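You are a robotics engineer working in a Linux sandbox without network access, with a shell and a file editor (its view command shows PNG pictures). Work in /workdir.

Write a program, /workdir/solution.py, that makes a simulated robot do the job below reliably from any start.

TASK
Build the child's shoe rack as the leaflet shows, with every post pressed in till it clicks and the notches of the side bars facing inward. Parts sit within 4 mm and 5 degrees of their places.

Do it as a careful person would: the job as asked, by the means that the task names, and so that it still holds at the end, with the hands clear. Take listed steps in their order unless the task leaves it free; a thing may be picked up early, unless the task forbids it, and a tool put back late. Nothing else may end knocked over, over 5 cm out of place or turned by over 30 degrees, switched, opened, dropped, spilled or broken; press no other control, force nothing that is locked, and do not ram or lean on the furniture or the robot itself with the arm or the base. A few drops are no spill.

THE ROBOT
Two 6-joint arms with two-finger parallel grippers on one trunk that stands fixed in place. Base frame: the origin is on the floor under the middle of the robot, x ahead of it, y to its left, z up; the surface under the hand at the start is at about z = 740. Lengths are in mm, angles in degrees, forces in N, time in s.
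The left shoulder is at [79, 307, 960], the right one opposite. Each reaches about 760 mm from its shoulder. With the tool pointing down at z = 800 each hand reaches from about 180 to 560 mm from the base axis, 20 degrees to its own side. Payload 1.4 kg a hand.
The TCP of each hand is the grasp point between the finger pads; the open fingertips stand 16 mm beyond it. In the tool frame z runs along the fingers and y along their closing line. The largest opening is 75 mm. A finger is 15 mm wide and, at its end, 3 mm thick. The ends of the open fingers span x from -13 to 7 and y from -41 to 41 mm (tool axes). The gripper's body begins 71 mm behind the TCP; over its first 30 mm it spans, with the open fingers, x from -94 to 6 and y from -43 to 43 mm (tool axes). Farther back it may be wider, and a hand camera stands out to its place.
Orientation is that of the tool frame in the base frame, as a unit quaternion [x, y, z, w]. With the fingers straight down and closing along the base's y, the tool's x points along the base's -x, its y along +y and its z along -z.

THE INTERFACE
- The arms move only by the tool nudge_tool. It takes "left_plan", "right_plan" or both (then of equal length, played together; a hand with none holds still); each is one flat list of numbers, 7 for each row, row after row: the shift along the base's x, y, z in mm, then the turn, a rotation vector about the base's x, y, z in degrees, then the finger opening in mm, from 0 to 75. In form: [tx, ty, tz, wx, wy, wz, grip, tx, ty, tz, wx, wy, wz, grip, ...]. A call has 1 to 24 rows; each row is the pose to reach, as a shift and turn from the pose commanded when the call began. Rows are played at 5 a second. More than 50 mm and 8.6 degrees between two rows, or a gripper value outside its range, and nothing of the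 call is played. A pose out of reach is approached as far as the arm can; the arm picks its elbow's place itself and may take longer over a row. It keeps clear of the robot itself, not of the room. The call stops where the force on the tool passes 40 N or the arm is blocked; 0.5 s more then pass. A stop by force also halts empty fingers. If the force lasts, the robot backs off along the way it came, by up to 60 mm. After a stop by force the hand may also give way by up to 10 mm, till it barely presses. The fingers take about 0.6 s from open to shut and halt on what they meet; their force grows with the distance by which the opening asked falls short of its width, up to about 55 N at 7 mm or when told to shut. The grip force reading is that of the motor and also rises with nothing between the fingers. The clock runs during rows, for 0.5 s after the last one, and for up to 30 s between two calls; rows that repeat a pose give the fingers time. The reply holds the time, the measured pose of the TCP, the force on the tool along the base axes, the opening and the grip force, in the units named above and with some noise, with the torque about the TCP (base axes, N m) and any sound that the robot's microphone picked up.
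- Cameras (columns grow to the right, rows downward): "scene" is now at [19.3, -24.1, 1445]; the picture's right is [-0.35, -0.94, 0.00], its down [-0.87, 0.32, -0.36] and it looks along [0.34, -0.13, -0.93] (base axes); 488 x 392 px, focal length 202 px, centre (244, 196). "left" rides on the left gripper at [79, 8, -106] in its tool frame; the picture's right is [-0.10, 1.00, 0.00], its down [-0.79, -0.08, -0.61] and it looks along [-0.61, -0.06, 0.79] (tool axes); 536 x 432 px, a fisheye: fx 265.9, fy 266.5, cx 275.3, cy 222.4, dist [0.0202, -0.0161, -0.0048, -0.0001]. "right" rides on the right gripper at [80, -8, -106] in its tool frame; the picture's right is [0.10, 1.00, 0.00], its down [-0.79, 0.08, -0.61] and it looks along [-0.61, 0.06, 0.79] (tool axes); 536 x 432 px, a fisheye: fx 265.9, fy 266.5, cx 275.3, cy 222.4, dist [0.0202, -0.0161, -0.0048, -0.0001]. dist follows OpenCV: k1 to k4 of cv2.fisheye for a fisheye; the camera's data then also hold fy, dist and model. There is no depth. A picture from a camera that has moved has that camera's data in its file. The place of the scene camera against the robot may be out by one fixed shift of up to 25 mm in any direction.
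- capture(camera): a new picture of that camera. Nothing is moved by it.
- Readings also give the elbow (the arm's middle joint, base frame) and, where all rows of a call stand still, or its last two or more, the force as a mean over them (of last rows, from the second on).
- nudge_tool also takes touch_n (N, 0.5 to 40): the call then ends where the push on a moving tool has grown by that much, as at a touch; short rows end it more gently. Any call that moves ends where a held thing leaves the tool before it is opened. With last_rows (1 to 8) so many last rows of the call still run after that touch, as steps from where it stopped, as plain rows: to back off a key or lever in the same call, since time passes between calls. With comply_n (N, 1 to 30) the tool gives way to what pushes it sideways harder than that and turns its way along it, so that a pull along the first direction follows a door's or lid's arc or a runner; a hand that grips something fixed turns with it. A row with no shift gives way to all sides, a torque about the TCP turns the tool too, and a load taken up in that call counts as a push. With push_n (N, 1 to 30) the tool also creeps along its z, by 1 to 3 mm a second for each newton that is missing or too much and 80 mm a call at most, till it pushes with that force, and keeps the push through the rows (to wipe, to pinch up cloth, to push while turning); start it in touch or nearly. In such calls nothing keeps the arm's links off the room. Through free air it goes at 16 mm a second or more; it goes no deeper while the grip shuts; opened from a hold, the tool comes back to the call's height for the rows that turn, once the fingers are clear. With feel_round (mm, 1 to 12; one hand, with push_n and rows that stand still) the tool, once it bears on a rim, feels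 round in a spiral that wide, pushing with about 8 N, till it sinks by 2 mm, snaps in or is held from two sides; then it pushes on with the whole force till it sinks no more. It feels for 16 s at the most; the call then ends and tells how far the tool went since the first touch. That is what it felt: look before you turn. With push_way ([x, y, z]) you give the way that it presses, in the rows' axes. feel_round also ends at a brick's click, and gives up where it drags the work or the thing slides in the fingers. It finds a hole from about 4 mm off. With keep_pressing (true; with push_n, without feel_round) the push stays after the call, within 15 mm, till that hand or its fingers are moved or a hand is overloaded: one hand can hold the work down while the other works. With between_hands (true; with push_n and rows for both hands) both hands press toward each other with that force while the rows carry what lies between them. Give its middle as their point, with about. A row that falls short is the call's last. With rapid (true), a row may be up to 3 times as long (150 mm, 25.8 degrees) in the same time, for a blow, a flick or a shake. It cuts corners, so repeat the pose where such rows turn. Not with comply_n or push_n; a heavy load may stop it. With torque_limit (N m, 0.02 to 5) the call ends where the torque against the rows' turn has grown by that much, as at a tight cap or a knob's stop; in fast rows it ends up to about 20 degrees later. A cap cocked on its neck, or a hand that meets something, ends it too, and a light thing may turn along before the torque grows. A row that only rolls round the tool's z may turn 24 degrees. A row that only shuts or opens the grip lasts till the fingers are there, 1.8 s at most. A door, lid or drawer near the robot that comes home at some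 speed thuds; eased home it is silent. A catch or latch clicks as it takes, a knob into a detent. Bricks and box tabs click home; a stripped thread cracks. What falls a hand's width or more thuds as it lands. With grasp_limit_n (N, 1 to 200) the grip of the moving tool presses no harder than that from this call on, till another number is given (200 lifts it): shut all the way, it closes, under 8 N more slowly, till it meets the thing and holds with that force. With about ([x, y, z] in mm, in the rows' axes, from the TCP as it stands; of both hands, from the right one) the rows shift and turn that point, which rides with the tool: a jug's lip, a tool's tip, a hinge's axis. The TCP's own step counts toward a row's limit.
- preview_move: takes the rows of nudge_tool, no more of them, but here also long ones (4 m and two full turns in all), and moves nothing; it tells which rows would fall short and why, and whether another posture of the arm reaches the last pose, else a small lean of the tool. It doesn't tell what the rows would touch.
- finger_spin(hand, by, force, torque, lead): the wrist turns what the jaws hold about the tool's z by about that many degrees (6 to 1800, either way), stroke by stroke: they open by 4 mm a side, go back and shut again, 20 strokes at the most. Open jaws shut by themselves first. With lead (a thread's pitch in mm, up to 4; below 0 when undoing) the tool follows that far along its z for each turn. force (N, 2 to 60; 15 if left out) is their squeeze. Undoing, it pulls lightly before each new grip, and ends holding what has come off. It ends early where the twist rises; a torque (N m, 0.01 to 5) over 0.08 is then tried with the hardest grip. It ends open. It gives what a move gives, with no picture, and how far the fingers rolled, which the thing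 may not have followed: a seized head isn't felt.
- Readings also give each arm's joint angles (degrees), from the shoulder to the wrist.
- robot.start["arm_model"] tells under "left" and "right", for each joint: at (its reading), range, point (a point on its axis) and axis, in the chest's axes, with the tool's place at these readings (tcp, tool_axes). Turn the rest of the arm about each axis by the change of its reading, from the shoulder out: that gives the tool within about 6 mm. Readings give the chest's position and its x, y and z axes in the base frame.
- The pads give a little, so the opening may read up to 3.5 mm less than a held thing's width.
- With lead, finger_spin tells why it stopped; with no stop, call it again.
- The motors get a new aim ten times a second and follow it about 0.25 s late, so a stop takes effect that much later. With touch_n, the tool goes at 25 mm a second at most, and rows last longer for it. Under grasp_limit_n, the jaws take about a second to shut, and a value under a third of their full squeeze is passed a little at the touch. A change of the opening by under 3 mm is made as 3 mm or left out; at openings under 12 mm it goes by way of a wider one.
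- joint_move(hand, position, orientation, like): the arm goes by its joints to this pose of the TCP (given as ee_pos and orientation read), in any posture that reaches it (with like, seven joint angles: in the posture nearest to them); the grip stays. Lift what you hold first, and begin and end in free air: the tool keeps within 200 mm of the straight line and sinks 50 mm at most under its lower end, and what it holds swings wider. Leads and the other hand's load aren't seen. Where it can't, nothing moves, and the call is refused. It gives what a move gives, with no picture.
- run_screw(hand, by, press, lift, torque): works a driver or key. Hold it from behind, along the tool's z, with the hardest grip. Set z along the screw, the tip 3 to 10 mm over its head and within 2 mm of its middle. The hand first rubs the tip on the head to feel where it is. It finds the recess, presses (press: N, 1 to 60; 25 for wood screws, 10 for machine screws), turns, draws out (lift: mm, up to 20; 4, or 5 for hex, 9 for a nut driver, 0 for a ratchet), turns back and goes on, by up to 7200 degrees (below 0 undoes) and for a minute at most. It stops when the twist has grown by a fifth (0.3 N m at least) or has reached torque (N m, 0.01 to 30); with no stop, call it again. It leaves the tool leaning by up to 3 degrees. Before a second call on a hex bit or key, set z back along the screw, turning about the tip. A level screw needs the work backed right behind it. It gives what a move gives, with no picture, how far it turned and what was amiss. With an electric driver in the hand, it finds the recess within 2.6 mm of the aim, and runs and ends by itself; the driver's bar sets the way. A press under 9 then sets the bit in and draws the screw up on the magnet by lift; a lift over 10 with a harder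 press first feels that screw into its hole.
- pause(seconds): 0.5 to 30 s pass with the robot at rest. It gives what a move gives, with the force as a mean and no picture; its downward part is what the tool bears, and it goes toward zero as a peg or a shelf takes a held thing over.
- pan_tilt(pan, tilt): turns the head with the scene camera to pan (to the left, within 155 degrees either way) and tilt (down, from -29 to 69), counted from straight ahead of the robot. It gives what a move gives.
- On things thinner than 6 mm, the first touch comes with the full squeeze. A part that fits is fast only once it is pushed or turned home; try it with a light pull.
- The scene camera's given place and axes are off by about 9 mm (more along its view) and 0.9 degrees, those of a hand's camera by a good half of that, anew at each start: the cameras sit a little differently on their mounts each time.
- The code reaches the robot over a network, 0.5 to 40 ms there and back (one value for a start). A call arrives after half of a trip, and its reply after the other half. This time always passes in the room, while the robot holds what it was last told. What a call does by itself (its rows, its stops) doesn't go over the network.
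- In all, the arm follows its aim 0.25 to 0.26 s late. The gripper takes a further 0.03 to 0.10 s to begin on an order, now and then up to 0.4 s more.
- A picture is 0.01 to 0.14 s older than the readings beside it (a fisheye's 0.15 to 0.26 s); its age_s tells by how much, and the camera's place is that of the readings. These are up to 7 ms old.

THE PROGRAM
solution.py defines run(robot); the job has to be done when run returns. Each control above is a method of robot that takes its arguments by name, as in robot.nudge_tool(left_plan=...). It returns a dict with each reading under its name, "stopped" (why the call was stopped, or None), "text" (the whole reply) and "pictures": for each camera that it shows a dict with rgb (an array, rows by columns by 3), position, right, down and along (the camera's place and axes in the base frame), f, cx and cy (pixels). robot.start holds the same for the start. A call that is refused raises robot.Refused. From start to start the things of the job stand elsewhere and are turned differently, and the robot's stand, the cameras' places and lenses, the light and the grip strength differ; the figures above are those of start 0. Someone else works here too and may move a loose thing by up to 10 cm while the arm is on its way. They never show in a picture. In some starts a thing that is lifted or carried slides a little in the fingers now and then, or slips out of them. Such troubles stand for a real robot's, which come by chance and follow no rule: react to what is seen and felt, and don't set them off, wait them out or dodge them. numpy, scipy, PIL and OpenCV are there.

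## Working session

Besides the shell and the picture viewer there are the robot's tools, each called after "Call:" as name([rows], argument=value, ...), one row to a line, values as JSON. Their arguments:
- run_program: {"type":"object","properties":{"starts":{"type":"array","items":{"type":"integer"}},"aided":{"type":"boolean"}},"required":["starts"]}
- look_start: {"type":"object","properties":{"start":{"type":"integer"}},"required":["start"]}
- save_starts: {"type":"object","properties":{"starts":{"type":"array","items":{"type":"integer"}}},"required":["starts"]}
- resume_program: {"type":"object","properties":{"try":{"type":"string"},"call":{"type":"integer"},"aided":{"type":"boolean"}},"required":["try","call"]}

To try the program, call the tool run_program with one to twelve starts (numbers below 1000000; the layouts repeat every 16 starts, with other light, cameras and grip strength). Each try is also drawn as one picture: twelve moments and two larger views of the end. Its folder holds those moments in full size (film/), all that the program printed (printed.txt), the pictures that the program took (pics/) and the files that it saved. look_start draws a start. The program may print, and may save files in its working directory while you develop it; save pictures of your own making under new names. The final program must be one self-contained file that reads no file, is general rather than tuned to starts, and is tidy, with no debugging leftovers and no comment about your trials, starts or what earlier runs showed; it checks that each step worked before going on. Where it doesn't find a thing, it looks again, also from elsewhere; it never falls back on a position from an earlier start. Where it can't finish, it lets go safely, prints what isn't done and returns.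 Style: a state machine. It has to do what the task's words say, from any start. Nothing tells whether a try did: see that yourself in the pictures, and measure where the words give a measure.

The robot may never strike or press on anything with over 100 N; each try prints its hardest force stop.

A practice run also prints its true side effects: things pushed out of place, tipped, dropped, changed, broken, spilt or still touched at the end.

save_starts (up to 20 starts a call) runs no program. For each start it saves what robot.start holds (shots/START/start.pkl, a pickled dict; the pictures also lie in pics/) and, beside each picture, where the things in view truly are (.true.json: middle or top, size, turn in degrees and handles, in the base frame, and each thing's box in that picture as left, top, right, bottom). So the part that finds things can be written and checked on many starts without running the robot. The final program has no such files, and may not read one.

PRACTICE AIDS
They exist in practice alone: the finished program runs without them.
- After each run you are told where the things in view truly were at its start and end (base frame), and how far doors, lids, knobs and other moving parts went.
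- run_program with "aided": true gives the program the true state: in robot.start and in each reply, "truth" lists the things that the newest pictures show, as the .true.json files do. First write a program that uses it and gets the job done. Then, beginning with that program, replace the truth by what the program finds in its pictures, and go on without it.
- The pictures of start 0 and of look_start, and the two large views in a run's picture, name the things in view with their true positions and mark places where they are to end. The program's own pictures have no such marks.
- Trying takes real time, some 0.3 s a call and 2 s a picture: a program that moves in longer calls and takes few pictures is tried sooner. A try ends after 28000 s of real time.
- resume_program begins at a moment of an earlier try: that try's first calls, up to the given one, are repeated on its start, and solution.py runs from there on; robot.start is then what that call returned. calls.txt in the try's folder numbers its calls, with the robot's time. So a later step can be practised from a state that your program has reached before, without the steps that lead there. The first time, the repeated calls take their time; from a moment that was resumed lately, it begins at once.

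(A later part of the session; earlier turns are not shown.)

```bash
cd /workdir && cat dev/fake.py dev/layouts.py dev/common.py build.py mont.py
```

```text
from common import *
import traceback
LAY=pickle.load(open('/workdir/dev/layouts.pkl','rb'))
class Fake:
    class Refused(Exception): pass
    def __init__(s,n):
        s.start=pickle.load(open(f'/workdir/shots/{n}/start.pkl','rb')); s.k={h:Kinematics(s.start,h) for h in HANDS}
        s.q={h:np.array(s.start[h+'_joint angles'])[JOINTS]*DEG for h in HANDS}; s.cmd={h:s.k[h].forward(s.q[h]) for h in HANDS}; s.w={h:75. for h in HANDS}; s.calls=s.pics=s.rows=0; s.pressing=False; s.worst=(99,); s.rng=np.random.default_rng(n)
    def capture(s,camera): s.pics+=1; return {'pictures':s.start['pictures']}
    def nudge_tool(s,**kw):
        (k,plan),=kw.items(); h=k[:-5]; rows=np.reshape(plan,(-1,7)); s.calls+=1; s.rows+=len(rows); kin=s.k[h]; arm=s.job.arms[h]; last=s.cmd[h]; b=s.job.belief
        assert len(rows)<=24 and np.isfinite(rows).all()
        noise=s.rng.normal(0,.35,3)
        for r in rows:
            T=pose(expm(r[3:6]*DEG)@s.cmd[h][:3,:3],s.cmd[h][:3,3]+r[:3]+noise); d=between(last,T); last=T
            assert norm(d[:3])<50 and norm(d[3:])<8.6*DEG,d
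            a=kin.inverse(T)
            if kin.margin(a)<-0.5 and (np.isnan(a).any() or np.minimum(a-kin.limits[:,0],kin.limits[:,1]-a).min()<0): print('   ROW OUT OF REACH',s.job.state,h,a/DEG); a=np.nan_to_num(a,nan=0)+np.isnan(a)*s.q[h]
            f=Arm.FRICTION+np.eye(6)[1]*.085*DEG*abs(kin.weight_torque(s.q[h])[1]); a=a-(arm.rest(s.q[h])-arm.middle-s.q[h])
            if not s.pressing: s.q[h]=np.clip(s.q[h],a-f,a+f)
            if s.job.room.low is not None and not s.pressing:
                m=s.job.move; ig=[m.part] if m and not m.part.hand==h else []
                c=s.job.room.clearance(h,s.q[h]+b.joint_error(h,s.q[h],arm.sides),s.w[h],None,ig)
                if c<s.worst[0]: s.worst=(round(float(c)),s.job.state,s.job.seat.name,h)
        s.cmd[h]=last; g=rows[-1,6]
        if g>0: s.w[h]=g
        elif s.w[h]>28:
            p=s.job.move.part; y=np.abs(s.k[h].forward(s.q[h])[:3,1]@b.where(p)[:3,:3]); s.w[h]=(p.kind.width if p.kind.round or y[0]>y[2] else 25)-3
        r={'text':'','stopped':None}
        for h in HANDS:
            T=s.k[h].forward(s.q[h]); q=np.zeros(7); q[JOINTS]=s.q[h]/DEG
            r.update({h+'_joint angles':q,h+'_ee_pos':T[:3,3],h+'_orientation':Rotation.from_matrix(T[:3,:3]).as_quat(),h+'_grip_width':s.w[h]})
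        return r
def run(n,flip=0,verbose=False,prepare=None):
    L=LAY[n]; rb=Fake(n); job=rb.job=Job(rb); b=job.belief; t0=time.time(); log=[]
    def discover(view,depths):
        if b.shelf.pose is None: b.put(b.shelf,L['shelf'],spread(1,.1))
        elif b.things[1].pose is None:
            for t,k in zip(b.things[1:3],('block','holder')):
                b.put(t,L[k],spread(1,.1)); kind,slots,d=STORES[t.kind]
                for p,x in zip(b.of(kind),slots[::-1]): b.put(p,t.pose@x,d,t)
            for p,x in zip(b.of(RAIL)[::-1],L['loose rails']): b.put(p,x,spread(1,.1))
            for kind,k in((MIDDLE_BAR,'middle'),(TOP_BAR,'top')):
                for i,(p,x) in enumerate(zip(b.of(kind),L[k])): b.put(p,x@turn('z',180*(flip>>i&1)),spread(1,.1))
            if prepare: prepare(job)
    def follow(view,t):
        X=inv(b.camera(view.name))@b.where(t); P,o=job.sight.outline(view,t.kind,X,job.sight.surroundings(view.name,thing=t))
        if len(P)<12: return
        uv,nn,mv=view.linearise(X,P,o); J=(nn[:,None]@mv)[:,0]; H=J.T@J*4*min(1,80/len(J)); H=np.linalg.inv(np.eye(6)+H@(spread([.9,.9,.3],.15) if t.kind is RAIL else spread(.2,.15)))@H
        b.observe_thing(view.name,t,Fit(X,H,np.zeros(6),1,len(P))); t.seen+=1
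    job.sight.discover=discover; job.sight.follow=follow; job.sight.back_of_table=lambda v:L['wall']; job.sight.find_fingers=lambda h,v:True
    for a in job.arms.values():
        def press(q,p,f,a=a): rb.pressing=True; Arm.press(a,q,p,f); a.clicks+=1
        def relax(q,a=a): Arm.relax(a,q); rb.pressing=False
        a.press,a.relax=press,relax
    for name in 'survey choose search pick carry hand_over set_down fit secure press inspect recover finish'.split():
        def wrap(name=name,f=getattr(job,name)):
            job.state=name; t=time.time(); m=job.move
            if name in('pick','hand_over','set_down','fit'): log.append((job.seat.kind.name[0].upper() if name=='pick' else '')+name[0]+m.hand[0]+('%.0f'%m.cost if name in('pick','fit') else ''))
            r=f()
            if verbose: print('  ',job.seat.name,name,'%.1fs'%(time.time()-t),rb.calls,rb.pics,job.move and (job.move.hand,round(job.move.cost,1),job.move.tool[:3,3],job.move.tool[:3,2]))
            return r
        setattr(job,name,wrap)
    try: job.run()
    except Exception: traceback.print_exc()
    print(f'L{n}',f'{time.time()-t0:.0f}s calls',rb.calls,'pics',rb.pics,'rows',rb.rows,'worst',rb.worst,' '.join(log),flush=True)
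    return job
if __name__=='__main__':
    for a in sys.argv[2:]: run(int(a),int(sys.argv[1][0]),'v' in sys.argv[1])
from common import *
def layout(s):
    T={}
    for c in('scene','left','right'):
        for t in json.load(open(f'/workdir/shots/{s}/pics/000_{c}.true.json'))['things']: T[t['name'],tuple(t['centre'])]=t
    T=list(T.values()); g=lambda n:[t for t in T if t['name']==n]
    out={}
    sh=g('bottom shelf')[0]; out['shelf']=at(*sh['centre'][:2],TABLE)@turn('z',sh['yaw']%180)
    P=np.array([t['centre'][:2] for t in g('rack post')]); R=np.array([t['centre'] for t in g('rack rail')])
    st=pickle.load(open(f'/workdir/shots/{s}/start.pkl','rb')); b=Belief(st); sg=Sight(b)
    for h in HANDS: b.moved(h,np.array(st[h+'_joint angles'])[JOINTS]*DEG,np.zeros(6),75)
    v=sg.view('scene',st['pictures']['scene']); c=[sg.locate(v,b.things[1],*p) for p in sg.candidates(v,BLOCK,(150,750))]; f=max(c,key=lambda x:x[0]); B=(b.camera('scene')@f[1].pose)
    B=at(*B[:2,3],TABLE)@turn('z',heading(B[:3,0]))
    for _ in range(3):
        H=np.array([(B@x)[:2,3] for x in STORES[BLOCK][1]]); i=norm(P[:,None]-H).argmin(1); B[:2,3]+=(P-H[i]).mean(0)
    out['block']=B; on=R[R[:,2]>750]; out['holder']=at(on[0,0],on[:,1].max()-100,TABLE)
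    out['loose rails']=[at(*t['centre'])@turn('z',t['yaw'])@turn('y',90) for t in g('rack rail') if t['centre'][2]<750]
    for k,n in(('middle','middle side bar'),('top','top side bar')): out[k]=[at(*t['centre'][:2],TABLE)@turn('z',t['yaw']) for t in g(n)]
    b.shelf.pose=out['shelf']; out['wall']=sg.back_of_table(v)
    print(s,len(P),'%.0f'%norm(P-H[i]).max(),len(R),len(out['middle']),len(out['top']),out['wall']-[on[0,0],on[0,0],sh['centre'][1]],out['holder'][:2,3],B[:2,3],np.ptp(on[:,1]))
    out['wall'][:2]=on[0,0]+np.array([235,170])
    return out
pickle.dump([layout(s) for s in range(16)],open('layouts.pkl','wb'))
import sys,pickle,subprocess,importlib,time,json,os
sys.path[:0]=['/workdir','/workdir/dev']
subprocess.run([sys.executable,'/workdir/build.py','/workdir/dev/lib.py'],check=True)
from lib import *
import lib
from mont import mont
np.set_printoptions(precision=2,suppress=True,linewidth=200)
def overlay(sight,view,things=None,s=2,fits=None):
    b=sight.belief; img=cv2.resize((255*(view.rgb/255)**.8)[:,:,::-1].astype(np.uint8),None,fx=s,fy=s,interpolation=cv2.INTER_CUBIC)
    for t in things or b.known():
        X=inv(b.camera(view.name))@b.where(t); P,o=sight.outline(view,t.kind,X,sight.surroundings(view.name,thing=t))
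        for u in (view.pixels(apply(X,P))+.5)*s-.5: cv2.circle(img,tuple(np.round(u*16).astype(int)),14,(255,0,255),-1,cv2.LINE_AA,4)
        if t.kind in BARS:
            u=(view.pixels(apply(X,[[0,0,34],[22,0,34]]))*s).astype(int); cv2.line(img,tuple(u[0]),tuple(u[1]),(0,255,255),2)
        if fits and fits.get(t):
            u=(view.pixels(apply(X,P.mean(0) if len(P) else np.zeros(3)))*s).astype(int); cv2.putText(img,'%d'%(100*fits[t].share),tuple(u),0,.5,(0,255,0),1)
    return img
NAMES={'bottom shelf':SHELF,'rack post':POST,'rack rail':RAIL,'middle side bar':MIDDLE_BAR,'top side bar':TOP_BAR}
def errors(b,truth):
    out=[]
    for tr in truth:
        k=NAMES.get(tr['name']); c=[t for t in b.known() if t.kind is k]
        if k is None: continue
        if not c: out.append((tr['name'],None,None)); continue
        d=[apply(b.where(t),k.shape.ball[:3]*(k is not SHELF)+[0,0,13*(k is SHELF)])-tr['centre'] for t in c]; i=np.argmin(norm(np.array(d)))
        out.append((tr['name'],d[i],c[i]))
    return out
"""Joins src/*.py into one file.  usage: build.py OUT [extra files appended]"""
import glob,sys
parts=[open(f).read().strip('\n') for f in sorted(glob.glob('/workdir/src/[a-z]_*.py'))+sys.argv[2:]]
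open(sys.argv[1],'w').write('\n\n\n'.join(parts)+'\n')
import sys, cv2, numpy as np
def mont(files, out, cols=2, s=1.0):
    ims=[cv2.imread(f) if isinstance(f,str) else f for f in files]
    ims=[cv2.resize(i,None,fx=s,fy=s,interpolation=cv2.INTER_CUBIC) for i in ims]
    h=max(i.shape[0] for i in ims); w=max(i.shape[1] for i in ims)
    rows=(len(ims)+cols-1)//cols
    M=np.zeros((rows*h,cols*w,3),np.uint8)
    for k,i in enumerate(ims):
        M[(k//cols)*h:(k//cols)*h+i.shape[0],(k%cols)*w:(k%cols)*w+i.shape[1]]=i
    cv2.imwrite(out,M)
if __name__=='__main__':
    mont(sys.argv[4:],sys.argv[1],int(sys.argv[2]),float(sys.argv[3]))
```

```bash
cd /workdir && python - <<'E'
import re
p='src/f_arm.py'; s=open(p).read()
old=s[s.index("        rows, last, began = [], self.aim, self.q\n"):s.index("        for i in range(0, len(rows), 24):")]
new='''        began = self.q
        rows = [row for start, end in zip([self.aim, *aims], aims) for row in self.steps(start, end)]
'''
s=s.replace(old,new)
s=s.replace('''    def lean(self):
''','''    def steps(self, start, end):
        """The fewest even steps from one aim to another that a row may take."""
        for count in itertools.count(int(np.abs(end - start).max() / DEG / 7) + 1):
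            rows = np.linspace(start, end, count + 1)
            T = self.kin.forward(rows)
            turns = norm(logm(T[1:, :3, :3] @ np.swapaxes(T[:-1, :3, :3], 1, 2)))
            if norm(np.diff(T[:, :3, 3], axis=0)).max() < 40 and turns.max() < 7.5 * DEG:
                return rows[1:]

    def lean(self):
''')
open(p,'w').write(s)
p='dev/layouts.py'; s=open(p).read()
old=s[s.index("    v=sg.view('scene'"):s.index("    out['block']=B")]
new='''    v=sg.view('scene',st['pictures']['scene']); best=(1e9,)
    S=np.array([x[:2,3] for x in STORES[BLOCK][1]])
    for a in np.arange(0,180,1.):
        H0=S@turn('z',a)[:2,:2].T
        for k in range(8):
            c=P[0]-H0[k]; H=H0+c; i=norm(P[:,None]-H).argmin(1); c=c+(P-H[i]).mean(0); H=H0+c; e=norm(P-H[i]).max()+1e-3*abs(c[1]-sh['centre'][1])
            if e<best[0]: best=(e,at(*c,TABLE)@turn('z',a),H,i)
    _,B,H,i=best
'''
s=s.replace(old,new); open(p,'w').write(s)
E
cd dev && export OMP_NUM_THREADS=1 && python layouts.py && timeout 500 python fake.py 0v 4
```

```text
0 5 1 6 2 2 [239.5 172.  -60. ] [ 325. -459.] [443.56 200.21] 200.0
1 5 1 6 2 2 [248.5 188.5 -82.5] [ 371. -244.] [494.55 393.21] 200.0
2 5 1 6 2 2 [247.5 187.5 -62.5] [ 324. -302.] [454.97 350.26] 200.0
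3 5 0 6 2 2 [ 223.5   78.5 -140. ] [ 475. -408.] [581.67 234.09] 200.0
4 5 0 6 2 2 [ 242.   142.  -167.5] [ 475. -359.] [591. 261.] 200.0
5 5 1 6 2 2 [237.  174.5 -32.5] [ 325. -409.] [463.53 250.02] 200.0
6 5 0 6 2 2 [ 231.5  339.  -212.5] [ 475. -259.] [596. 352.] 200.0
7 5 1 6 2 2 [221.5 159.  -72.5] [ 375. -399.] [500.15 318.91] 160.0
8 5 0 6 2 2 [237.5 222.5 -37.5] [ 424. -323.] [561.84 331.21] 200.0
9 5 0 6 2 2 [ 256.   116.  -112.5] [ 413. -325.] [552.55 333.91] 200.0
10 5 1 6 2 2 [249.  181.5  77.5] [ 371. -422.] [489.84 255.95] 200.0
11 5 1 6 2 2 [ 259.  119. -215.] [ 460. -382.] [599.13 294.02] 200.0
12 5 1 6 2 2 [260.  190.  -62.5] [ 316. -316.] [426.6 341. ] 200.0
13 5 1 6 2 2 [ 263.5  346.  -220. ] [ 471. -376.] [598.38 281.27] 200.0
14 5 1 6 2 2 [258.5 141.  -77.5] [ 417. -322.] [528.49 328.65] 200.0
15 5 1 6 2 2 [253.5 186.  -42.5] [ 364. -330.] [501.21 307.23] 200.0
   lower far left post survey 1.2s 8 7 None
   lower far left post choose 0.1s 8 7 ('left', np.float64(0.9), array([560.98, 337.34, 846.  ]), array([ 0.48, -0.13, -0.87]))
   lower far left post pick 0.2s 12 8 ('left', np.float64(0.9), array([560.98, 337.34, 846.  ]), array([ 0.48, -0.13, -0.87]))
   lower far left post carry 0.0s 12 8 ('left', np.float64(0.6), array([536.12, 106.91, 844.68]), array([ 0.4 ,  0.3 , -0.87]))
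   lower far left post fit 0.9s 18 11 ('left', np.float64(0.6), array([536.12, 106.91, 844.68]), array([ 0.4 ,  0.3 , -0.87]))
   lower far left post secure 0.0s 22 11 ('left', np.float64(0.6), array([536.12, 106.91, 844.68]), array([ 0.4 ,  0.3 , -0.87]))
   lower far right post choose 0.2s 22 11 ('left', np.float64(6.7), array([560.98, 287.34, 846.  ]), array([ 0.48, -0.13, -0.87]))
   lower far right post pick 0.3s 26 12 ('left', np.float64(6.7), array([560.98, 287.34, 846.  ]), array([ 0.48, -0.13, -0.87]))
   lower far right post carry 0.1s 26 12 ('left', np.float64(6.5), array([ 344.45,   38.09, 1146.79]), array([ 0.43, -0.87,  0.25]))
   lower far right post hand_over 0.5s 34 14 ('left', np.float64(6.5), array([ 344.45,   38.09, 1146.79]), array([ 0.43, -0.87,  0.25]))
   lower far right post carry 0.0s 34 14 ('right', np.float64(0.4), array([ 493.35, -203.19,  846.47]), array([ 0.31,  0.39, -0.87]))
   lower far right post fit 0.6s 38 17 ('right', np.float64(0.4), array([ 493.35, -203.19,  846.47]), array([ 0.31,  0.39, -0.87]))
   lower far right post secure 0.0s 42 17 ('right', np.float64(0.4), array([ 493.35, -203.19,  846.47]), array([ 0.31,  0.39, -0.87]))
   lower near left post choose 0.1s 42 17 ('left', np.float64(0.4), array([560.98, 237.34, 846.  ]), array([ 0.48, -0.13, -0.87]))
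   lower near left post pick 0.4s 47 18 ('left', np.float64(0.4), array([560.98, 237.34, 846.  ]), array([ 0.48, -0.13, -0.87]))
   lower near left post carry 0.0s 47 18 ('left', np.float64(0.2), array([391.51, 131.13, 845.76]), array([ 0.5 , -0.07, -0.87]))
   lower near left post fit 0.6s 51 21 ('left', np.float64(0.2), array([391.51, 131.13, 845.76]), array([ 0.5 , -0.07, -0.87]))
   lower near left post secure 0.0s 55 21 ('left', np.float64(0.2), array([391.51, 131.13, 845.76]), array([ 0.5 , -0.07, -0.87]))
   lower near right post choose 0.1s 55 21 ('left', np.float64(1.2), array([560.98, 187.34, 846.  ]), array([ 0.48, -0.13, -0.87]))
   lower near right post pick 0.2s 59 22 ('left', np.float64(1.2), array([560.98, 187.34, 846.  ]), array([ 0.48, -0.13, -0.87]))
   lower near right post carry 0.0s 59 22 ('left', np.float64(1.0), array([ 352.91, -173.17,  845.43]), array([ 0.06, -0.49, -0.87]))
   lower near right post fit 0.7s 65 25 ('left', np.float64(1.0), array([ 352.91, -173.17,  845.43]), array([ 0.06, -0.49, -0.87]))
   lower near right post secure 0.0s 69 25 ('left', np.float64(1.0), array([ 352.91, -173.17,  845.43]), array([ 0.06, -0.49, -0.87]))
   right middle bar choose 0.0s 69 25 ('left', np.float64(4.3), array([355.42, 387.72, 760.72]), array([ 0.32,  0.63, -0.71]))
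   right middle bar pick 0.3s 74 26 ('left', np.float64(4.3), array([355.42, 387.72, 760.72]), array([ 0.32,  0.63, -0.71]))
   right middle bar carry 0.0s 74 26 ('left', np.float64(0.7), array([ 373.75, -181.04,  869.21]), array([ 0.7 , -0.1 , -0.71]))
   right middle bar fit 1.0s 80 30 ('left', np.float64(0.7), array([ 373.75, -181.04,  869.21]), array([ 0.7 , -0.1 , -0.71]))
   right middle bar secure 0.0s 82 30 ('left', np.float64(0.7), array([ 373.75, -181.04,  869.21]), array([ 0.7 , -0.1 , -0.71]))
   right middle bar choose 0.0s 82 30 ('left', np.float64(0.7), array([ 373.75, -181.04,  869.21]), array([ 0.7 , -0.1 , -0.71]))
   right middle bar press 0.4s 91 31 ('right', np.float64(0.1), array([ 348.16, -177.44,  869.66]), array([ 0.26, -0.04, -0.97]))
   right middle bar choose 0.0s 91 31 ('right', np.float64(0.1), array([ 348.16, -177.44,  869.66]), array([ 0.26, -0.04, -0.97]))
   right middle bar press 0.2s 98 32 ('right', np.float64(0.2), array([ 491.75, -197.62,  869.66]), array([ 0.26, -0.04, -0.97]))
   left middle bar choose 0.3s 98 32 ('left', np.float64(6.1), array([383.63, 208.54, 765.  ]), array([ 0., -0., -1.]))
   left middle bar pick 0.2s 102 33 ('left', np.float64(6.1), array([383.63, 208.54, 765.  ]), array([ 0., -0., -1.]))
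   left middle bar carry 0.3s 102 33 ('left', np.float64(7.8), array([398.  , 403.23, 765.74]), array([ 0., -0., -1.]))
   left middle bar set_down 0.2s 106 34 ('left', np.float64(7.8), array([398.  , 403.23, 765.74]), array([ 0., -0., -1.]))
   left middle bar choose 0.0s 106 34 ('left', np.float64(3.4), array([403.19, 395.57, 763.72]), array([-0.15,  0.21, -0.97]))
   left middle bar pick 0.2s 111 35 ('left', np.float64(3.4), array([403.19, 395.57, 763.72]), array([-0.15,  0.21, -0.97]))
   left middle bar carry 0.0s 111 35 ('left', np.float64(0.1), array([462.95, 121.09, 871.7 ]), array([ 0.26, -0.04, -0.97]))
   left middle bar fit 0.8s 116 39 ('left', np.float64(0.1), array([462.95, 121.09, 871.7 ]), array([ 0.26, -0.04, -0.97]))
   left middle bar secure 0.0s 118 39 ('left', np.float64(0.1), array([462.95, 121.09, 871.7 ]), array([ 0.26, -0.04, -0.97]))
   left middle bar choose 0.0s 118 39 ('left', np.float64(0.1), array([462.95, 121.09, 871.7 ]), array([ 0.26, -0.04, -0.97]))
   left middle bar press 0.2s 125 40 ('left', np.float64(1.1), array([534.88, 110.98, 868.2 ]), array([ 0.5 , -0.07, -0.87]))
   left middle bar choose 0.0s 125 40 ('left', np.float64(1.1), array([534.88, 110.98, 868.2 ]), array([ 0.5 , -0.07, -0.87]))
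   left middle bar press 0.3s 133 41 ('left', np.float64(0.1), array([391.53, 131.13, 869.66]), array([ 0.26, -0.04, -0.97]))
   lower far rail choose 0.1s 133 41 ('right', np.float64(2.7), array([ 426.4, -299. ,  764. ]), array([ 0.,  0., -1.]))
   lower far rail pick 0.2s 137 42 ('right', np.float64(2.7), array([ 426.4, -299. ,  764. ]), array([ 0.,  0., -1.]))
   lower far rail carry 0.0s 137 42 ('right', np.float64(1.2), array([478.74, -87.53, 879.04]), array([ 0.26, -0.04, -0.97]))
   lower far rail fit 0.8s 142 46 ('right', np.float64(1.2), array([478.74, -87.53, 879.04]), array([ 0.26, -0.04, -0.97]))
   lower far rail secure 0.2s 144 48 ('right', np.float64(1.2), array([478.74, -87.53, 879.04]), array([ 0.26, -0.04, -0.97]))
   lower middle rail choose 0.1s 144 48 ('right', np.float64(1.8), array([ 469.56, -419.  ,  762.41]), array([ 0.34,  0.  , -0.94]))
   lower middle rail pick 0.2s 148 49 ('right', np.float64(1.8), array([ 469.56, -419.  ,  762.41]), array([ 0.34,  0.  , -0.94]))
   lower middle rail carry 0.0s 148 49 ('right', np.float64(0.2), array([446.27, -39.2 , 876.68]), array([ 0.05,  0.34, -0.94]))
   lower middle rail fit 0.8s 154 53 ('right', np.float64(0.2), array([446.27, -39.2 , 876.68]), array([ 0.05,  0.34, -0.94]))
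   lower middle rail secure 0.2s 156 55 ('right', np.float64(0.2), array([446.27, -39.2 , 876.68]), array([ 0.05,  0.34, -0.94]))
   lower near rail choose 0.1s 156 55 ('right', np.float64(1.7), array([ 471.4, -459. ,  764. ]), array([ 0.,  0., -1.]))
   lower near rail pick 0.3s 161 56 ('right', np.float64(1.7), array([ 471.4, -459. ,  764. ]), array([ 0.,  0., -1.]))
   lower near rail carry 0.0s 161 56 ('right', np.float64(1.0), array([404.89, -32.43, 878.32]), array([ 0.25, -0.04, -0.97]))
   lower near rail fit 1.0s 167 60 ('right', np.float64(1.0), array([404.89, -32.43, 878.32]), array([ 0.25, -0.04, -0.97]))
   lower near rail secure 0.5s 169 62 ('right', np.float64(1.0), array([404.89, -32.43, 878.32]), array([ 0.25, -0.04, -0.97]))
   upper far left post choose 0.1s 169 62 ('left', np.float64(2.0), array([612.9 , 339.1 , 844.91]), array([ 0.48, -0.48, -0.73]))
   upper far left post pick 0.5s 173 63 ('left', np.float64(2.0), array([612.9 , 339.1 , 844.91]), array([ 0.48, -0.48, -0.73]))
   upper far left post carry 0.0s 173 63 ('left', np.float64(1.1), array([538.81, 114.32, 966.39]), array([ 0.26, -0.63, -0.73]))
   upper far left post fit 1.2s 178 66 ('left', np.float64(1.1), array([538.81, 114.32, 966.39]), array([ 0.26, -0.63, -0.73]))
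   upper far left post secure 0.1s 182 66 ('left', np.float64(1.1), array([538.81, 114.32, 966.39]), array([ 0.26, -0.63, -0.73]))
   upper far right post choose 0.2s 182 66 ('left', np.float64(6.9), array([610.98, 287.34, 846.  ]), array([ 0.48, -0.13, -0.87]))
   upper far right post pick 0.3s 186 67 ('left', np.float64(6.9), array([610.98, 287.34, 846.  ]), array([ 0.48, -0.13, -0.87]))
   upper far right post carry 0.1s 186 67 ('left', np.float64(6.6), array([ 345.58,   37.92, 1147.45]), array([ 0.43, -0.87,  0.25]))
   upper far right post hand_over 0.7s 195 69 ('left', np.float64(6.6), array([ 345.58,   37.92, 1147.45]), array([ 0.43, -0.87,  0.25]))
   upper far right post carry 0.0s 195 69 ('right', np.float64(0.5), array([ 493.27, -201.25,  967.45]), array([ 0.4 ,  0.3 , -0.87]))
   upper far right post fit 0.9s 199 72 ('right', np.float64(0.5), array([ 493.27, -201.25,  967.45]), array([ 0.4 ,  0.3 , -0.87]))
   upper far right post secure 0.0s 203 72 ('right', np.float64(0.5), array([ 493.27, -201.25,  967.45]), array([ 0.4 ,  0.3 , -0.87]))
   upper near left post choose 0.0s 203 72 ('left', np.float64(0.6), array([611.5, 238.6, 846. ]), array([ 0.43, -0.25, -0.87]))
   upper near left post pick 0.4s 208 73 ('left', np.float64(0.6), array([611.5, 238.6, 846. ]), array([ 0.43, -0.25, -0.87]))
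   upper near left post carry 0.0s 208 73 ('left', np.float64(0.3), array([390.52, 129.6 , 965.39]), array([ 0.49,  0.06, -0.87]))
   upper near left post fit 0.8s 213 76 ('left', np.float64(0.3), array([390.52, 129.6 , 965.39]), array([ 0.49,  0.06, -0.87]))
   upper near left post secure 0.1s 217 76 ('left', np.float64(0.3), array([390.52, 129.6 , 965.39]), array([ 0.49,  0.06, -0.87]))
   upper near right post choose 0.0s 217 76 ('left', np.float64(3.0), array([613.81, 189.8 , 844.91]), array([ 0.34, -0.59, -0.73]))
   upper near right post pick 0.5s 222 77 ('left', np.float64(3.0), array([613.81, 189.8 , 844.91]), array([ 0.34, -0.59, -0.73]))
   upper near right post carry 0.0s 222 77 ('left', np.float64(2.0), array([ 349.48, -175.03,  966.04]), array([ 0.54, -0.42, -0.73]))
   upper near right post fit 1.2s 229 80 ('left', np.float64(2.0), array([ 349.48, -175.03,  966.04]), array([ 0.54, -0.42, -0.73]))
   upper near right post secure 0.1s 233 80 ('left', np.float64(2.0), array([ 349.48, -175.03,  966.04]), array([ 0.54, -0.42, -0.73]))
   left top bar choose 0.0s 233 80 ('left', np.float64(1.5), array([415.2 , 300.3 , 762.26]), array([ 0.5 , -0.03, -0.87]))
   left top bar pick 0.3s 238 81 ('left', np.float64(1.5), array([415.2 , 300.3 , 762.26]), array([ 0.5 , -0.03, -0.87]))
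   left top bar carry 0.0s 238 81 ('left', np.float64(0.2), array([462.55, 121.15, 992.02]), array([ 0.49, -0.07, -0.87]))
   left top bar fit 0.9s 242 85 ('left', np.float64(0.2), array([462.55, 121.15, 992.02]), array([ 0.49, -0.07, -0.87]))
   left top bar secure 0.0s 244 85 ('left', np.float64(0.2), array([462.55, 121.15, 992.02]), array([ 0.49, -0.07, -0.87]))
   left top bar choose 0.0s 244 85 ('left', np.float64(0.2), array([462.55, 121.15, 992.02]), array([ 0.49, -0.07, -0.87]))
left top bar, press: no hand can press it
   left top bar recover 0.0s 244 85 ('left', np.float64(inf), array([544.3 , 109.66, 994.14]), array([ 0.26, -0.04, -0.97]))
   left top bar choose 0.0s 244 85 ('left', np.float64(inf), array([544.3 , 109.66, 994.14]), array([ 0.26, -0.04, -0.97]))
left top bar, press: no hand can press it
   left top bar recover 0.0s 244 85 ('left', np.float64(inf), array([544.3 , 109.66, 994.14]), array([ 0.26, -0.04, -0.97]))
   left top bar choose 0.0s 244 85 ('left', np.float64(inf), array([544.3 , 109.66, 994.14]), array([ 0.26, -0.04, -0.97]))
left top bar, press: no hand can press it
   left top bar recover 0.0s 244 85 ('left', np.float64(inf), array([544.3 , 109.66, 994.14]), array([ 0.26, -0.04, -0.97]))
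   left top bar choose 0.0s 244 85 ('left', np.float64(inf), array([544.3 , 109.66, 994.14]), array([ 0.26, -0.04, -0.97]))
left top bar, press: no hand can press it
   left top bar recover 0.0s 244 85 ('left', np.float64(inf), array([544.3 , 109.66, 994.14]), array([ 0.26, -0.04, -0.97]))
   left top bar choose 0.0s 244 85 ('left', np.float64(inf), array([544.3 , 109.66, 994.14]), array([ 0.26, -0.04, -0.97]))
left top bar, press: no hand can press it
   left top bar recover 0.0s 244 85 ('left', np.float64(inf), array([544.3 , 109.66, 994.14]), array([ 0.26, -0.04, -0.97]))
   left top bar choose 0.0s 244 85 ('left', np.float64(inf), array([544.3 , 109.66, 994.14]), array([ 0.26, -0.04, -0.97]))
left top bar, press: no hand can press it
   left top bar recover 0.0s 244 85 ('left', np.float64(inf), array([544.3 , 109.66, 994.14]), array([ 0.26, -0.04, -0.97]))
   left top bar choose 0.0s 244 85 ('left', np.float64(inf), array([544.3 , 109.66, 994.14]), array([ 0.26, -0.04, -0.97]))
left top bar, press: no hand can press it
   left top bar recover 0.0s 244 85 ('left', np.float64(inf), array([544.3 , 109.66, 994.14]), array([ 0.26, -0.04, -0.97]))
   left top bar choose 0.0s 244 85 ('left', np.float64(inf), array([544.3 , 109.66, 994.14]), array([ 0.26, -0.04, -0.97]))
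left top bar, press: no hand can press it
   left top bar recover 0.0s 244 85 ('left', np.float64(inf), array([544.3 , 109.66, 994.14]), array([ 0.26, -0.04, -0.97]))
   left top bar choose 0.0s 244 85 ('left', np.float64(inf), array([544.3 , 109.66, 994.14]), array([ 0.26, -0.04, -0.97]))
left top bar, press: no hand can press it
   left top bar recover 0.0s 244 85 ('left', np.float64(inf), array([544.3 , 109.66, 994.14]), array([ 0.26, -0.04, -0.97]))
   left top bar choose 0.0s 244 85 ('left', np.float64(inf), array([544.3 , 109.66, 994.14]), array([ 0.26, -0.04, -0.97]))
left top bar, press: no hand can press it
   left top bar recover 0.0s 244 85 ('left', np.float64(inf), array([544.3 , 109.66, 994.14]), array([ 0.26, -0.04, -0.97]))
   left top bar choose 0.0s 244 85 ('left', np.float64(inf), array([544.3 , 109.66, 994.14]), array([ 0.26, -0.04, -0.97]))
left top bar, press: no hand can press it
   left top bar recover 0.0s 244 85 ('left', np.float64(inf), array([544.3 , 109.66, 994.14]), array([ 0.26, -0.04, -0.97]))
   left top bar recover 0.0s 245 85 ('left', np.float64(inf), array([544.3 , 109.66, 994.14]), array([ 0.26, -0.04, -0.97]))
Not done: left top bar, right top bar, upper far rail, upper middle rail, upper near rail
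   left top bar finish 0.1s 246 85 ('left', np.float64(inf), array([544.3 , 109.66, 994.14]), array([ 0.26, -0.04, -0.97]))
L4 25s calls 246 pics 85 rows 2303 worst (-1, 'press', 'left middle bar', 'left') Ppl1 fl1 Ppl7 hl fr0 Ppl0 fl0 Ppl1 fl1 Mpl4 fl1 Mpl6 sl Mpl3 fl0 Rpr3 fr1 Rpr2 fr0 Rpr2 fr1 Ppl2 fl1 Ppl7 hl fr0 Ppl1 fl0 Ppl3 fl2 Tpl1 fl0
```

```bash
cd /workdir/dev && export OMP_NUM_THREADS=1 && cat > t30.py <<'E'
from fake import *
rb=Fake(4); job=Job(rb); b=job.belief; L=LAY[4]
P=L['shelf']@job.steps[4][0].pose
for h in HANDS:
  for az in (-90,90):
    for tilt in (15,30,43,55):
        T=P@pinch([0,SOCKET_Y,20],az,tilt,3)
        q=b.kin[h].inverse(np.array([T,shifted(T,65*UP)]))
        print(h,az,tilt,T[:3,3],T[:3,2],q[0]/DEG,b.kin[h].margin(q))
E
python t30.py
```

```text
left -90 15 [545.84 109.44 991.66] [-0.26  0.04 -0.97] [  21.42     nan     nan     nan   86.56 -167.03] [-90. -90.]
left -90 30 [546.08 109.41 990.2 ] [-0.5   0.07 -0.87] [  20.37     nan     nan     nan   83.85 -169.25] [-90. -90.]
left -90 43 [545.98 109.42 988.92] [-0.68  0.09 -0.73] [  19.63     nan     nan     nan   82.1  -171.44] [-90. -90.]
left -90 55 [545.64 109.47 987.79] [-0.81  0.11 -0.57] [  19.09     nan     nan     nan   80.93 -173.59] [-90. -90.]
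left 90 15 [535.12 110.95 991.66] [ 0.26 -0.04 -0.97] [21.72   nan   nan   nan 93.52 13.27] [-90. -90.]
left 90 30 [534.88 110.98 990.2 ] [ 0.5  -0.07 -0.87] [23.02 38.75 52.38 59.71 97.45 13.08] [ 28.29 -90.  ]
left 90 43 [534.98 110.97 988.92] [ 0.68 -0.09 -0.73] [ 24.26  24.89  79.69  33.57 101.01  12.04] [54.43 38.54]
left 90 55 [535.32 110.92 987.79] [ 0.81 -0.11 -0.57] [ 25.43  17.07  97.94  11.25 104.2   10.2 ] [73.8  62.21]
right -90 15 [545.84 109.44 991.66] [-0.26  0.04 -0.97] [  40.08     nan     nan     nan   78.89 -132.92] [-90. -90.]
right -90 30 [546.08 109.41 990.2 ] [-0.5   0.07 -0.87] [  37.21     nan     nan     nan   69.21 -138.9 ] [-90. -90.]
right -90 43 [545.98 109.42 988.92] [-0.68  0.09 -0.73] [  35.09     nan     nan     nan   62.23 -145.63] [-90. -90.]
right -90 55 [545.64 109.47 987.79] [-0.81  0.11 -0.57] [  33.48     nan     nan     nan   57.14 -153.12] [-90. -90.]
right 90 15 [535.12 110.95 991.66] [ 0.26 -0.04 -0.97] [ 40.89    nan    nan    nan 101.24  47.9 ] [-90. -90.]
right 90 30 [534.88 110.98 990.2 ] [ 0.5  -0.07 -0.87] [ 44.12    nan    nan    nan 113.24  48.06] [-90. -90.]
right 90 43 [534.98 110.97 988.92] [ 0.68 -0.09 -0.73] [ 46.95    nan    nan    nan 123.93  46.18] [-90. -90.]
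right 90 55 [535.32 110.92 987.79] [ 0.81 -0.11 -0.57] [ 49.4     nan    nan    nan 133.63  41.88] [-90. -90.]
```

```bash
cd /workdir && python - <<'E'
p='src/g_plan.py'; s=open(p).read()
s=s.replace('''BAR_GRASPS = bar_grasps(''','''def pokes(end):
    """Shut fingertips set on top of one end of a bar."""
    return [Grasp(tool([0, end * SOCKET_Y, 38], azimuth, tilt) @ at(4, 0, -16), 0, abs(tilt - 10) / 40, True)
            for azimuth in range(0, 360, 15) for tilt in (0, 15, 28, 40, 48)]


def roomy(kind, grasps):
    """Those of the grasps in which the gripper's body stays clear of the part."""
    body = hand_balls(0)[0]
    body = body[body[:, 2] < -71]
    return [g for g in grasps if np.min(kind.shape.distance(apply(g.pose, body[:, :3])) - body[:, 3]) > 8]


BAR_GRASPS = bar_grasps(''')
s=s.replace("    MIDDLE_BAR: BAR_GRASPS, TOP_BAR: BAR_GRASPS}","    **{kind: roomy(kind, BAR_GRASPS) for kind in BARS}}")
old=s[s.index("        if part.kind is POST:\n            grasps = GRASPS[POST]"):s.index("        moves = []\n        for hand in HANDS:\n            cost, T = self.options(hand, part, grasps, [part.pose], \"press\")")]
s=s.replace(old,"        grasps = GRASPS[POST] if part.kind is POST else roomy(part.kind, pokes(end))\n")
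open(p,'w').write(s)

p='src/h_job.py'; s=open(p).read()
s=s.replace('''    def take_hold(self, move):
        """Comes up to a part, looks whether it still is where it was, and shuts the fingers on it."""
''','''    def come_to(self, move):
        """Comes up to a part, looks whether it still is where it was, and goes on to the move's pose at it."""
''')
s=s.replace("self.reach(move.hand, shifted(T, -HOVER * way), move.opening, way, T)","self.reach(move.hand, shifted(T, -HOVER * way), move.opening or WIDE, way, T)")
s=s.replace('''            raise Trouble(f"the {part.kind.name} has been moved")
        for _ in range(3):
            arm.settle(T, way)
            if norm(between(belief.tool(move.hand), T)[:3]) < 2.5:
                break
        arm.grip(0)
        if arm.width < part.kind.width - 7:
            self.let_go(move, way)
            raise Trouble(f"the fingers missed the {part.kind.name}")
        return way
''','''            raise Trouble(f"the {part.kind.name} has been moved")
        if not move.opening:
            arm.grip(0)
        for _ in range(3):
            arm.settle(T, way)
            if norm(between(belief.tool(move.hand), T)[:3]) < 2.5:
                break

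    def take_hold(self, move):
        arm = self.arms[move.hand]
        self.come_to(move)
        arm.grip(0)
        if arm.width < move.part.kind.width - 7:
            self.let_go(move, way_in(move.action, move.tool))
            raise Trouble(f"the fingers missed the {move.part.kind.name}")
''')
s=s.replace('''        """Takes hold of a post, or of one end of a bar, and presses it home."""''','''        """Takes hold of a post, or sets the fingertips on one end of a bar, and presses it home."""''')
s=s.replace('''        way = self.take_hold(move)
        self.push_home(move.hand, apply(seat.part.pose, [0, end * SOCKET_Y * (seat.kind in BARS), 20]))
        self.let_go(move, way)
''','''        if seat.kind is POST:
            self.take_hold(move)
        else:
            self.come_to(move)
        self.push_home(move.hand, apply(seat.part.pose, [0, end * SOCKET_Y * (seat.kind in BARS), 38]))
        self.let_go(move, -UP)
''')
s=s.replace('''        arm.grip(move.opening)
        arm.withdraw(-way, HOVER)''','''        if move.opening:
            arm.grip(move.opening)
        arm.withdraw(-way, HOVER)''')
open(p,'w').write(s)
p='dev/fake.py'; s=open(p).read()
s=s.replace("        elif s.w[h]>28:\n","        elif s.job.move.opening==0: s.w[h]=0\n        elif s.w[h]>28:\n")
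open(p,'w').write(s)
E
cd dev && export OMP_NUM_THREADS=1 && python -c "
from common import *
print(len(BAR_GRASPS),[len(GRASPS[k]) for k in BARS])
body=hand_balls(0)[0]; body=body[body[:,2]<-71]
print([round(np.min(MIDDLE_BAR.shape.distance(apply(g.pose,body[:,:3]))-body[:,3])) for g in BAR_GRASPS[::2]])
for k in (POST,RAIL): print([round(np.min(k.shape.distance(apply(g.pose,body[:,:3]))-body[:,3])) for g in GRASPS[k][::2]])
" && (timeout 550 python fake.py 0 0 1 2 3 4 5 6 7 > f0.txt 2>&1 & sleep 2; timeout 550 python fake.py 0 8 9 10 11 12 13 14 15 > f1.txt 2>&1; wait; cat f0.txt f1.txt | uniq -c)
```

```text
62 [62, 62]
[54, 58, 45, 31, 33, 54, 44, 54, 52, 35, 54, 54, 53, 53, 52, 52, 50, 50, 50, 50, 51, 51, 56, 56, 45, 58, 58, 46, 69, 69, 59]
[50, 51, 51, 59, 70, 70, 60]
[69, 38, 56, 69, 38, 69, 74, 59, 74]
     11 left middle bar, choose: no hand can bring a middle bar there
      1 Not done: left middle bar, right middle bar, lower far rail, lower middle rail, lower near rail, upper far left post, upper far right post, upper near left post, upper near right post, left top bar, right top bar, upper far rail, upper middle rail, upper near rail
      1 L0 17s calls 69 pics 23 rows 712 worst (13, 'pick', 'lower far left post', 'left') Ppl0 fl0 Ppr1 fr0 Ppl0 fl0 Ppr1 fr0
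      3 upper far rail, fit: the left arm finds no free way
      1 The rack is built.
      1 L1 38s calls 319 pics 114 rows 3007 worst (2, 'pick', 'upper near rail', 'right') Ppl0 fl0 Ppl1 fl1 Ppl0 fl0 Ppl1 fl0 Mpl1 fl0 Mpl6 sl Mpl2 fl0 Rpr3 fr1 Rpr3 fr1 Rpr2 fr0 Ppl0 fl0 Ppl2 fl2 Ppl0 fl0 Ppl1 fl0 Tpl3 fl1 Tpl12 sl Tpl2 fl0 Rpl8 fl2 fl2 fl2 fl2 Rpr7 fr3 Rpr7 fr3
     11 right middle bar, choose: no hand can bring a middle bar there
      1 Not done: right middle bar, lower far rail, lower middle rail, lower near rail, upper far left post, upper far right post, upper near left post, upper near right post, left top bar, right top bar, upper far rail, upper middle rail, upper near rail
      1 L2 14s calls 93 pics 30 rows 889 worst (8, 'pick', 'left middle bar', 'left') Ppl0 fl0 Ppl1 fl1 Ppl0 fl0 Ppl1 fl1 Mpl3 fl0
      1 The rack is built.
      1 L3 36s calls 324 pics 117 rows 3075 worst (-1, 'pick', 'left top bar', 'left') Ppl1 fl1 Ppr6 fr1 Ppl0 fl0 Ppl3 fl2 Mpr3 fr0 Mpl3 fl0 Rpr2 fr2 Rpr2 fr1 Rpr2 fr0 Ppl2 fl2 Ppl7 hl fr0 Ppl1 fl0 Ppl7 hl fr0 Tpr4 fr0 Tpl19 sl Tpl2 fl1 Rpr7 fr3 Rpr6 fr2 Rpr6 fr1
      1 The rack is built.
      1 L4 36s calls 323 pics 119 rows 3031 worst (1, 'pick', 'upper middle rail', 'right') Ppl1 fl1 Ppl7 hl fr0 Ppl0 fl0 Ppl1 fl1 Mpl4 fl1 Mpl9 hl fr1 Rpr3 fr1 Rpr2 fr0 Rpr2 fr1 Ppl2 fl1 Ppl7 hl fr0 Ppl1 fl0 Ppl3 fl2 Tpl1 fl0 Tpl9 hl fr0 Rpr7 fr4 Rpr7 fr3 Rpr6 fr2
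      2 right middle bar, choose: no hand can bring a middle bar there
     11 right top bar, choose: no hand can bring a top bar there
      1 Not done: right top bar, upper far rail, upper middle rail, upper near rail
      1 L5 43s calls 275 pics 90 rows 2621 worst (1, 'set_down', 'right middle bar', 'left') Ppl0 fl0 Ppr1 fr0 Ppl0 fl0 Ppl2 fl1 Mpl7 sl Mpl1 fl0 Mpl20 sl Mpl16 sl Mpl11 sl Mpr2 fr1 Rpr1 fr1 Rpr1 fr1 Rpr1 fr0 Ppl1 fl0 Ppr5 fr0 Ppl0 fl0 Ppl2 fl1 Tpl7 sl Tpl1 fl0
      1 The rack is built.
      1 L6 37s calls 328 pics 121 rows 3132 worst (1, 'pick', 'upper near rail', 'right') Ppl1 fl1 Ppl7 hl fr1 Ppl0 fl0 Ppl1 fl1 Mpl1 fl0 Mpl8 sl Mpl3 fl1 Rpr5 fr4 Rpr5 fr3 Rpr3 fr1 Ppl2 fl1 Ppl10 hl fr2 Ppl1 fl0 Ppl2 fl1 Tpl1 fl0 Tpl7 sl Tpr3 fr0 Rpr11 fr7 Rpr9 fr7 Rpr8 fr4
     11 right top bar, pick: the right arm finds no free way
      1 Not done: left top bar, right top bar, upper far rail, upper middle rail, upper near rail
      1 L7 51s calls 257 pics 84 rows 2422 worst (5, 'set_down', 'right middle bar', 'left') Ppl0 fl0 Ppl6 fl5 Ppl0 fl0 Ppl1 fl1 Mpl6 sl Mpl1 fl0 Mpl11 sl Mpl8 sl Mpl8 hl fr0 Rpr3 fr1 Rpr2 fr1 Rpr1 fr1 Ppl1 fl0 Ppl7 hl fr1 Ppl0 fl0 Ppl3 fl2 Tpr3 Tpr3 Tpr3 Tpr3 Tpr3 Tpr3 Tpr3 Tpr3 Tpr3 Tpr3 Tpr3
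     11 right top bar, choose: no hand can bring a top bar there
      1 Not done: right top bar, upper far rail, upper middle rail, upper near rail
      1 L8 31s calls 242 pics 85 rows 2273 worst (5, 'pick', 'lower near rail', 'right') Ppl1 fl0 Ppl4 fl3 Ppl0 fl0 Ppl1 fl1 Mpl1 fl0 Mpl6 sl Mpr1 fr0 Rpr2 fr1 Rpr2 fr0 Rpr2 fr1 Ppl1 fl0 Ppl7 hl fr0 Ppl0 fl0 Ppl2 fl1 Tpl1 fl0
      5 upper far rail, fit: the right arm finds no free way
      1 The rack is built.
      1 L9 49s calls 354 pics 123 rows 3484 worst (3, 'pick', 'upper near rail', 'right') Ppl0 fl0 Ppl7 hl fr1 Ppl0 fl0 Ppl2 fl2 Mpl2 fl1 Mpl12 sl Mpl6 sl Mpr1 fr0 Rpr2 fr2 Rpr2 fr1 Rpr2 fr1 Ppl1 fl0 Ppl8 hl fr1 Ppl0 fl0 Ppl5 fl4 Tpl2 fl0 Tpl10 sl Tpl7 sl Tpr2 fr0 Rpr6 fr4 fr4 fr4 fr4 fr4 fr4 Rpr5 fr4 Rpr5 fr3
     11 left top bar, choose: no hand can bring a top bar there
      1 Not done: left top bar, upper far rail, upper middle rail, upper near rail
      1 L10 42s calls 272 pics 88 rows 2638 worst (3, 'pick', 'left middle bar', 'right') Ppl0 fl0 Ppr2 fr0 Ppl0 fl0 Ppl1 fl1 Mpr2 fr1 Mpl8 sl Mpr7 sr Mpr4 fr1 Rpr1 fr1 Rpr1 fr1 Rpr1 fr1 Ppl1 fl0 Ppl7 hl fr0 Ppl0 fl0 Ppl3 fl2 Tpl6 sl Tpr2 fr0
      1 right middle bar, carry: the middle bar is held so that it can't be fitted
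      1 right middle bar, search: no middle bar is to be found
      1 Not done: right middle bar, lower far rail, lower middle rail, lower near rail, upper far left post, upper far right post, upper near left post, upper near right post, left top bar, right top bar, upper far rail, upper middle rail, upper near rail
      1 L11 20s calls 150 pics 74 rows 1568 worst (6, 'pick', 'right middle bar', 'left') Ppl1 fl0 Ppl7 hl fr1 Ppl0 fl0 Ppl7 hl fr0 Mpl1 fl0 Mpl17
     11 right middle bar, choose: no hand can bring a middle bar there
      1 Not done: right middle bar, lower far rail, lower middle rail, lower near rail, upper far left post, upper far right post, upper near left post, upper near right post, left top bar, right top bar, upper far rail, upper middle rail, upper near rail
      1 L12 16s calls 91 pics 30 rows 917 worst (9, 'pick', 'left middle bar', 'left') Ppl0 fl0 Ppl1 fl1 Ppl0 fl0 Ppl1 fl1 Mpl1 fl0
      1 lower far right post, fit: the left arm finds no free way
      2 right top bar, pick: the right arm finds no free way
      1 The rack is built.
      1 L13 39s calls 324 pics 118 rows 3114 worst (1, 'pick', 'right top bar', 'right') Ppl1 fl1 Ppl7 hl fr1 fr1 Ppl0 fl0 Ppl3 fl2 Mpl2 fl0 Mpr4 fr0 Rpr3 fr1 Rpr3 fr1 Rpr2 fr1 Ppl2 fl1 Ppl7 hl fr1 Ppl1 fl0 Ppl7 fl4 Tpl2 fl1 Tpl7 sl Tpr2 Tpr2 Tpr3 fr1 Rpr5 fr4 Rpr7 fr4 Rpr6 fr4
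     11 left middle bar, choose: no hand can bring a middle bar there
      1 Not done: left middle bar, lower far rail, lower middle rail, lower near rail, upper far left post, upper far right post, upper near left post, upper near right post, left top bar, right top bar, upper far rail, upper middle rail, upper near rail
      1 L14 12s calls 94 pics 30 rows 869 worst (4, 'pick', 'right middle bar', 'left') Ppl1 fl0 Ppl4 fl3 Ppl0 fl0 Ppl1 fl1 Mpl5 fl1
     11 right top bar, pick: the right arm finds no free way
      1 Not done: left top bar, right top bar, upper far rail, upper middle rail, upper near rail
      1 L15 43s calls 231 pics 78 rows 2204 worst (6, 'pick', 'lower middle rail', 'right') Ppl0 fl0 Ppl3 fl2 Ppl0 fl0 Ppl1 fl1 Mpl1 fl0 Mpl11 sl Mpl6 sl Mpr1 fr0 Rpr2 fr1 Rpr1 fr1 Rpr1 fr1 Ppl0 fl0 Ppl7 fl3 Ppl0 fl0 Ppl2 fl1 Tpr7 Tpr7 Tpr7 Tpr7 Tpr7 Tpr7 Tpr7 Tpr7 Tpr7 Tpr7 Tpr7
```

```bash
cd /workdir/dev && export OMP_NUM_THREADS=1 && cat > t31.py <<'E'
from fake import *
def draw(L,s=.55):
    img=np.full((int(650*s),int(1200*s),3),255,np.uint8)
    def px(P): return np.c_[(600-P[:,1])*s,(760-P[:,0])*s].astype(np.int32)
    def poly(k,T,c):
        cv2.polylines(img,[cv2.convexHull(px(apply(T,k.shape.points)))],True,c,1)
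    poly(SHELF,L['shelf'],(120,120,0)); poly(BLOCK,L['block'],(0,80,150)); poly(HOLDER,L['holder'],(0,80,150))
    for T in L['loose rails']: poly(RAIL,T,(90,90,90))
    for k,n,c in((MIDDLE_BAR,'middle',(200,160,0)),(TOP_BAR,'top',(0,120,255))):
        for T in L[n]:
            poly(k,T,c); u=px(apply(T,[[0,0,0],[30,0,0]])); cv2.line(img,tuple(u[0]),tuple(u[1]),c,1)
    w=L['wall']; u=px(np.array([[w[0],600],[w[0],-600],[w[1],w[2]],[w[1],-600],[150,600],[150,-600]])); 
    for i in(0,2,4): cv2.line(img,tuple(u[i]),tuple(u[i+1]),(0,0,0),1)
    return img
ims=[draw(L) for L in LAY]
for i,m in enumerate(ims): cv2.putText(m,str(i),(5,20),0,.7,(0,0,255),2)
mont(ims,'/workdir/v/lay.png',3,1)
E
python t31.py
```

```text
(no output)
```

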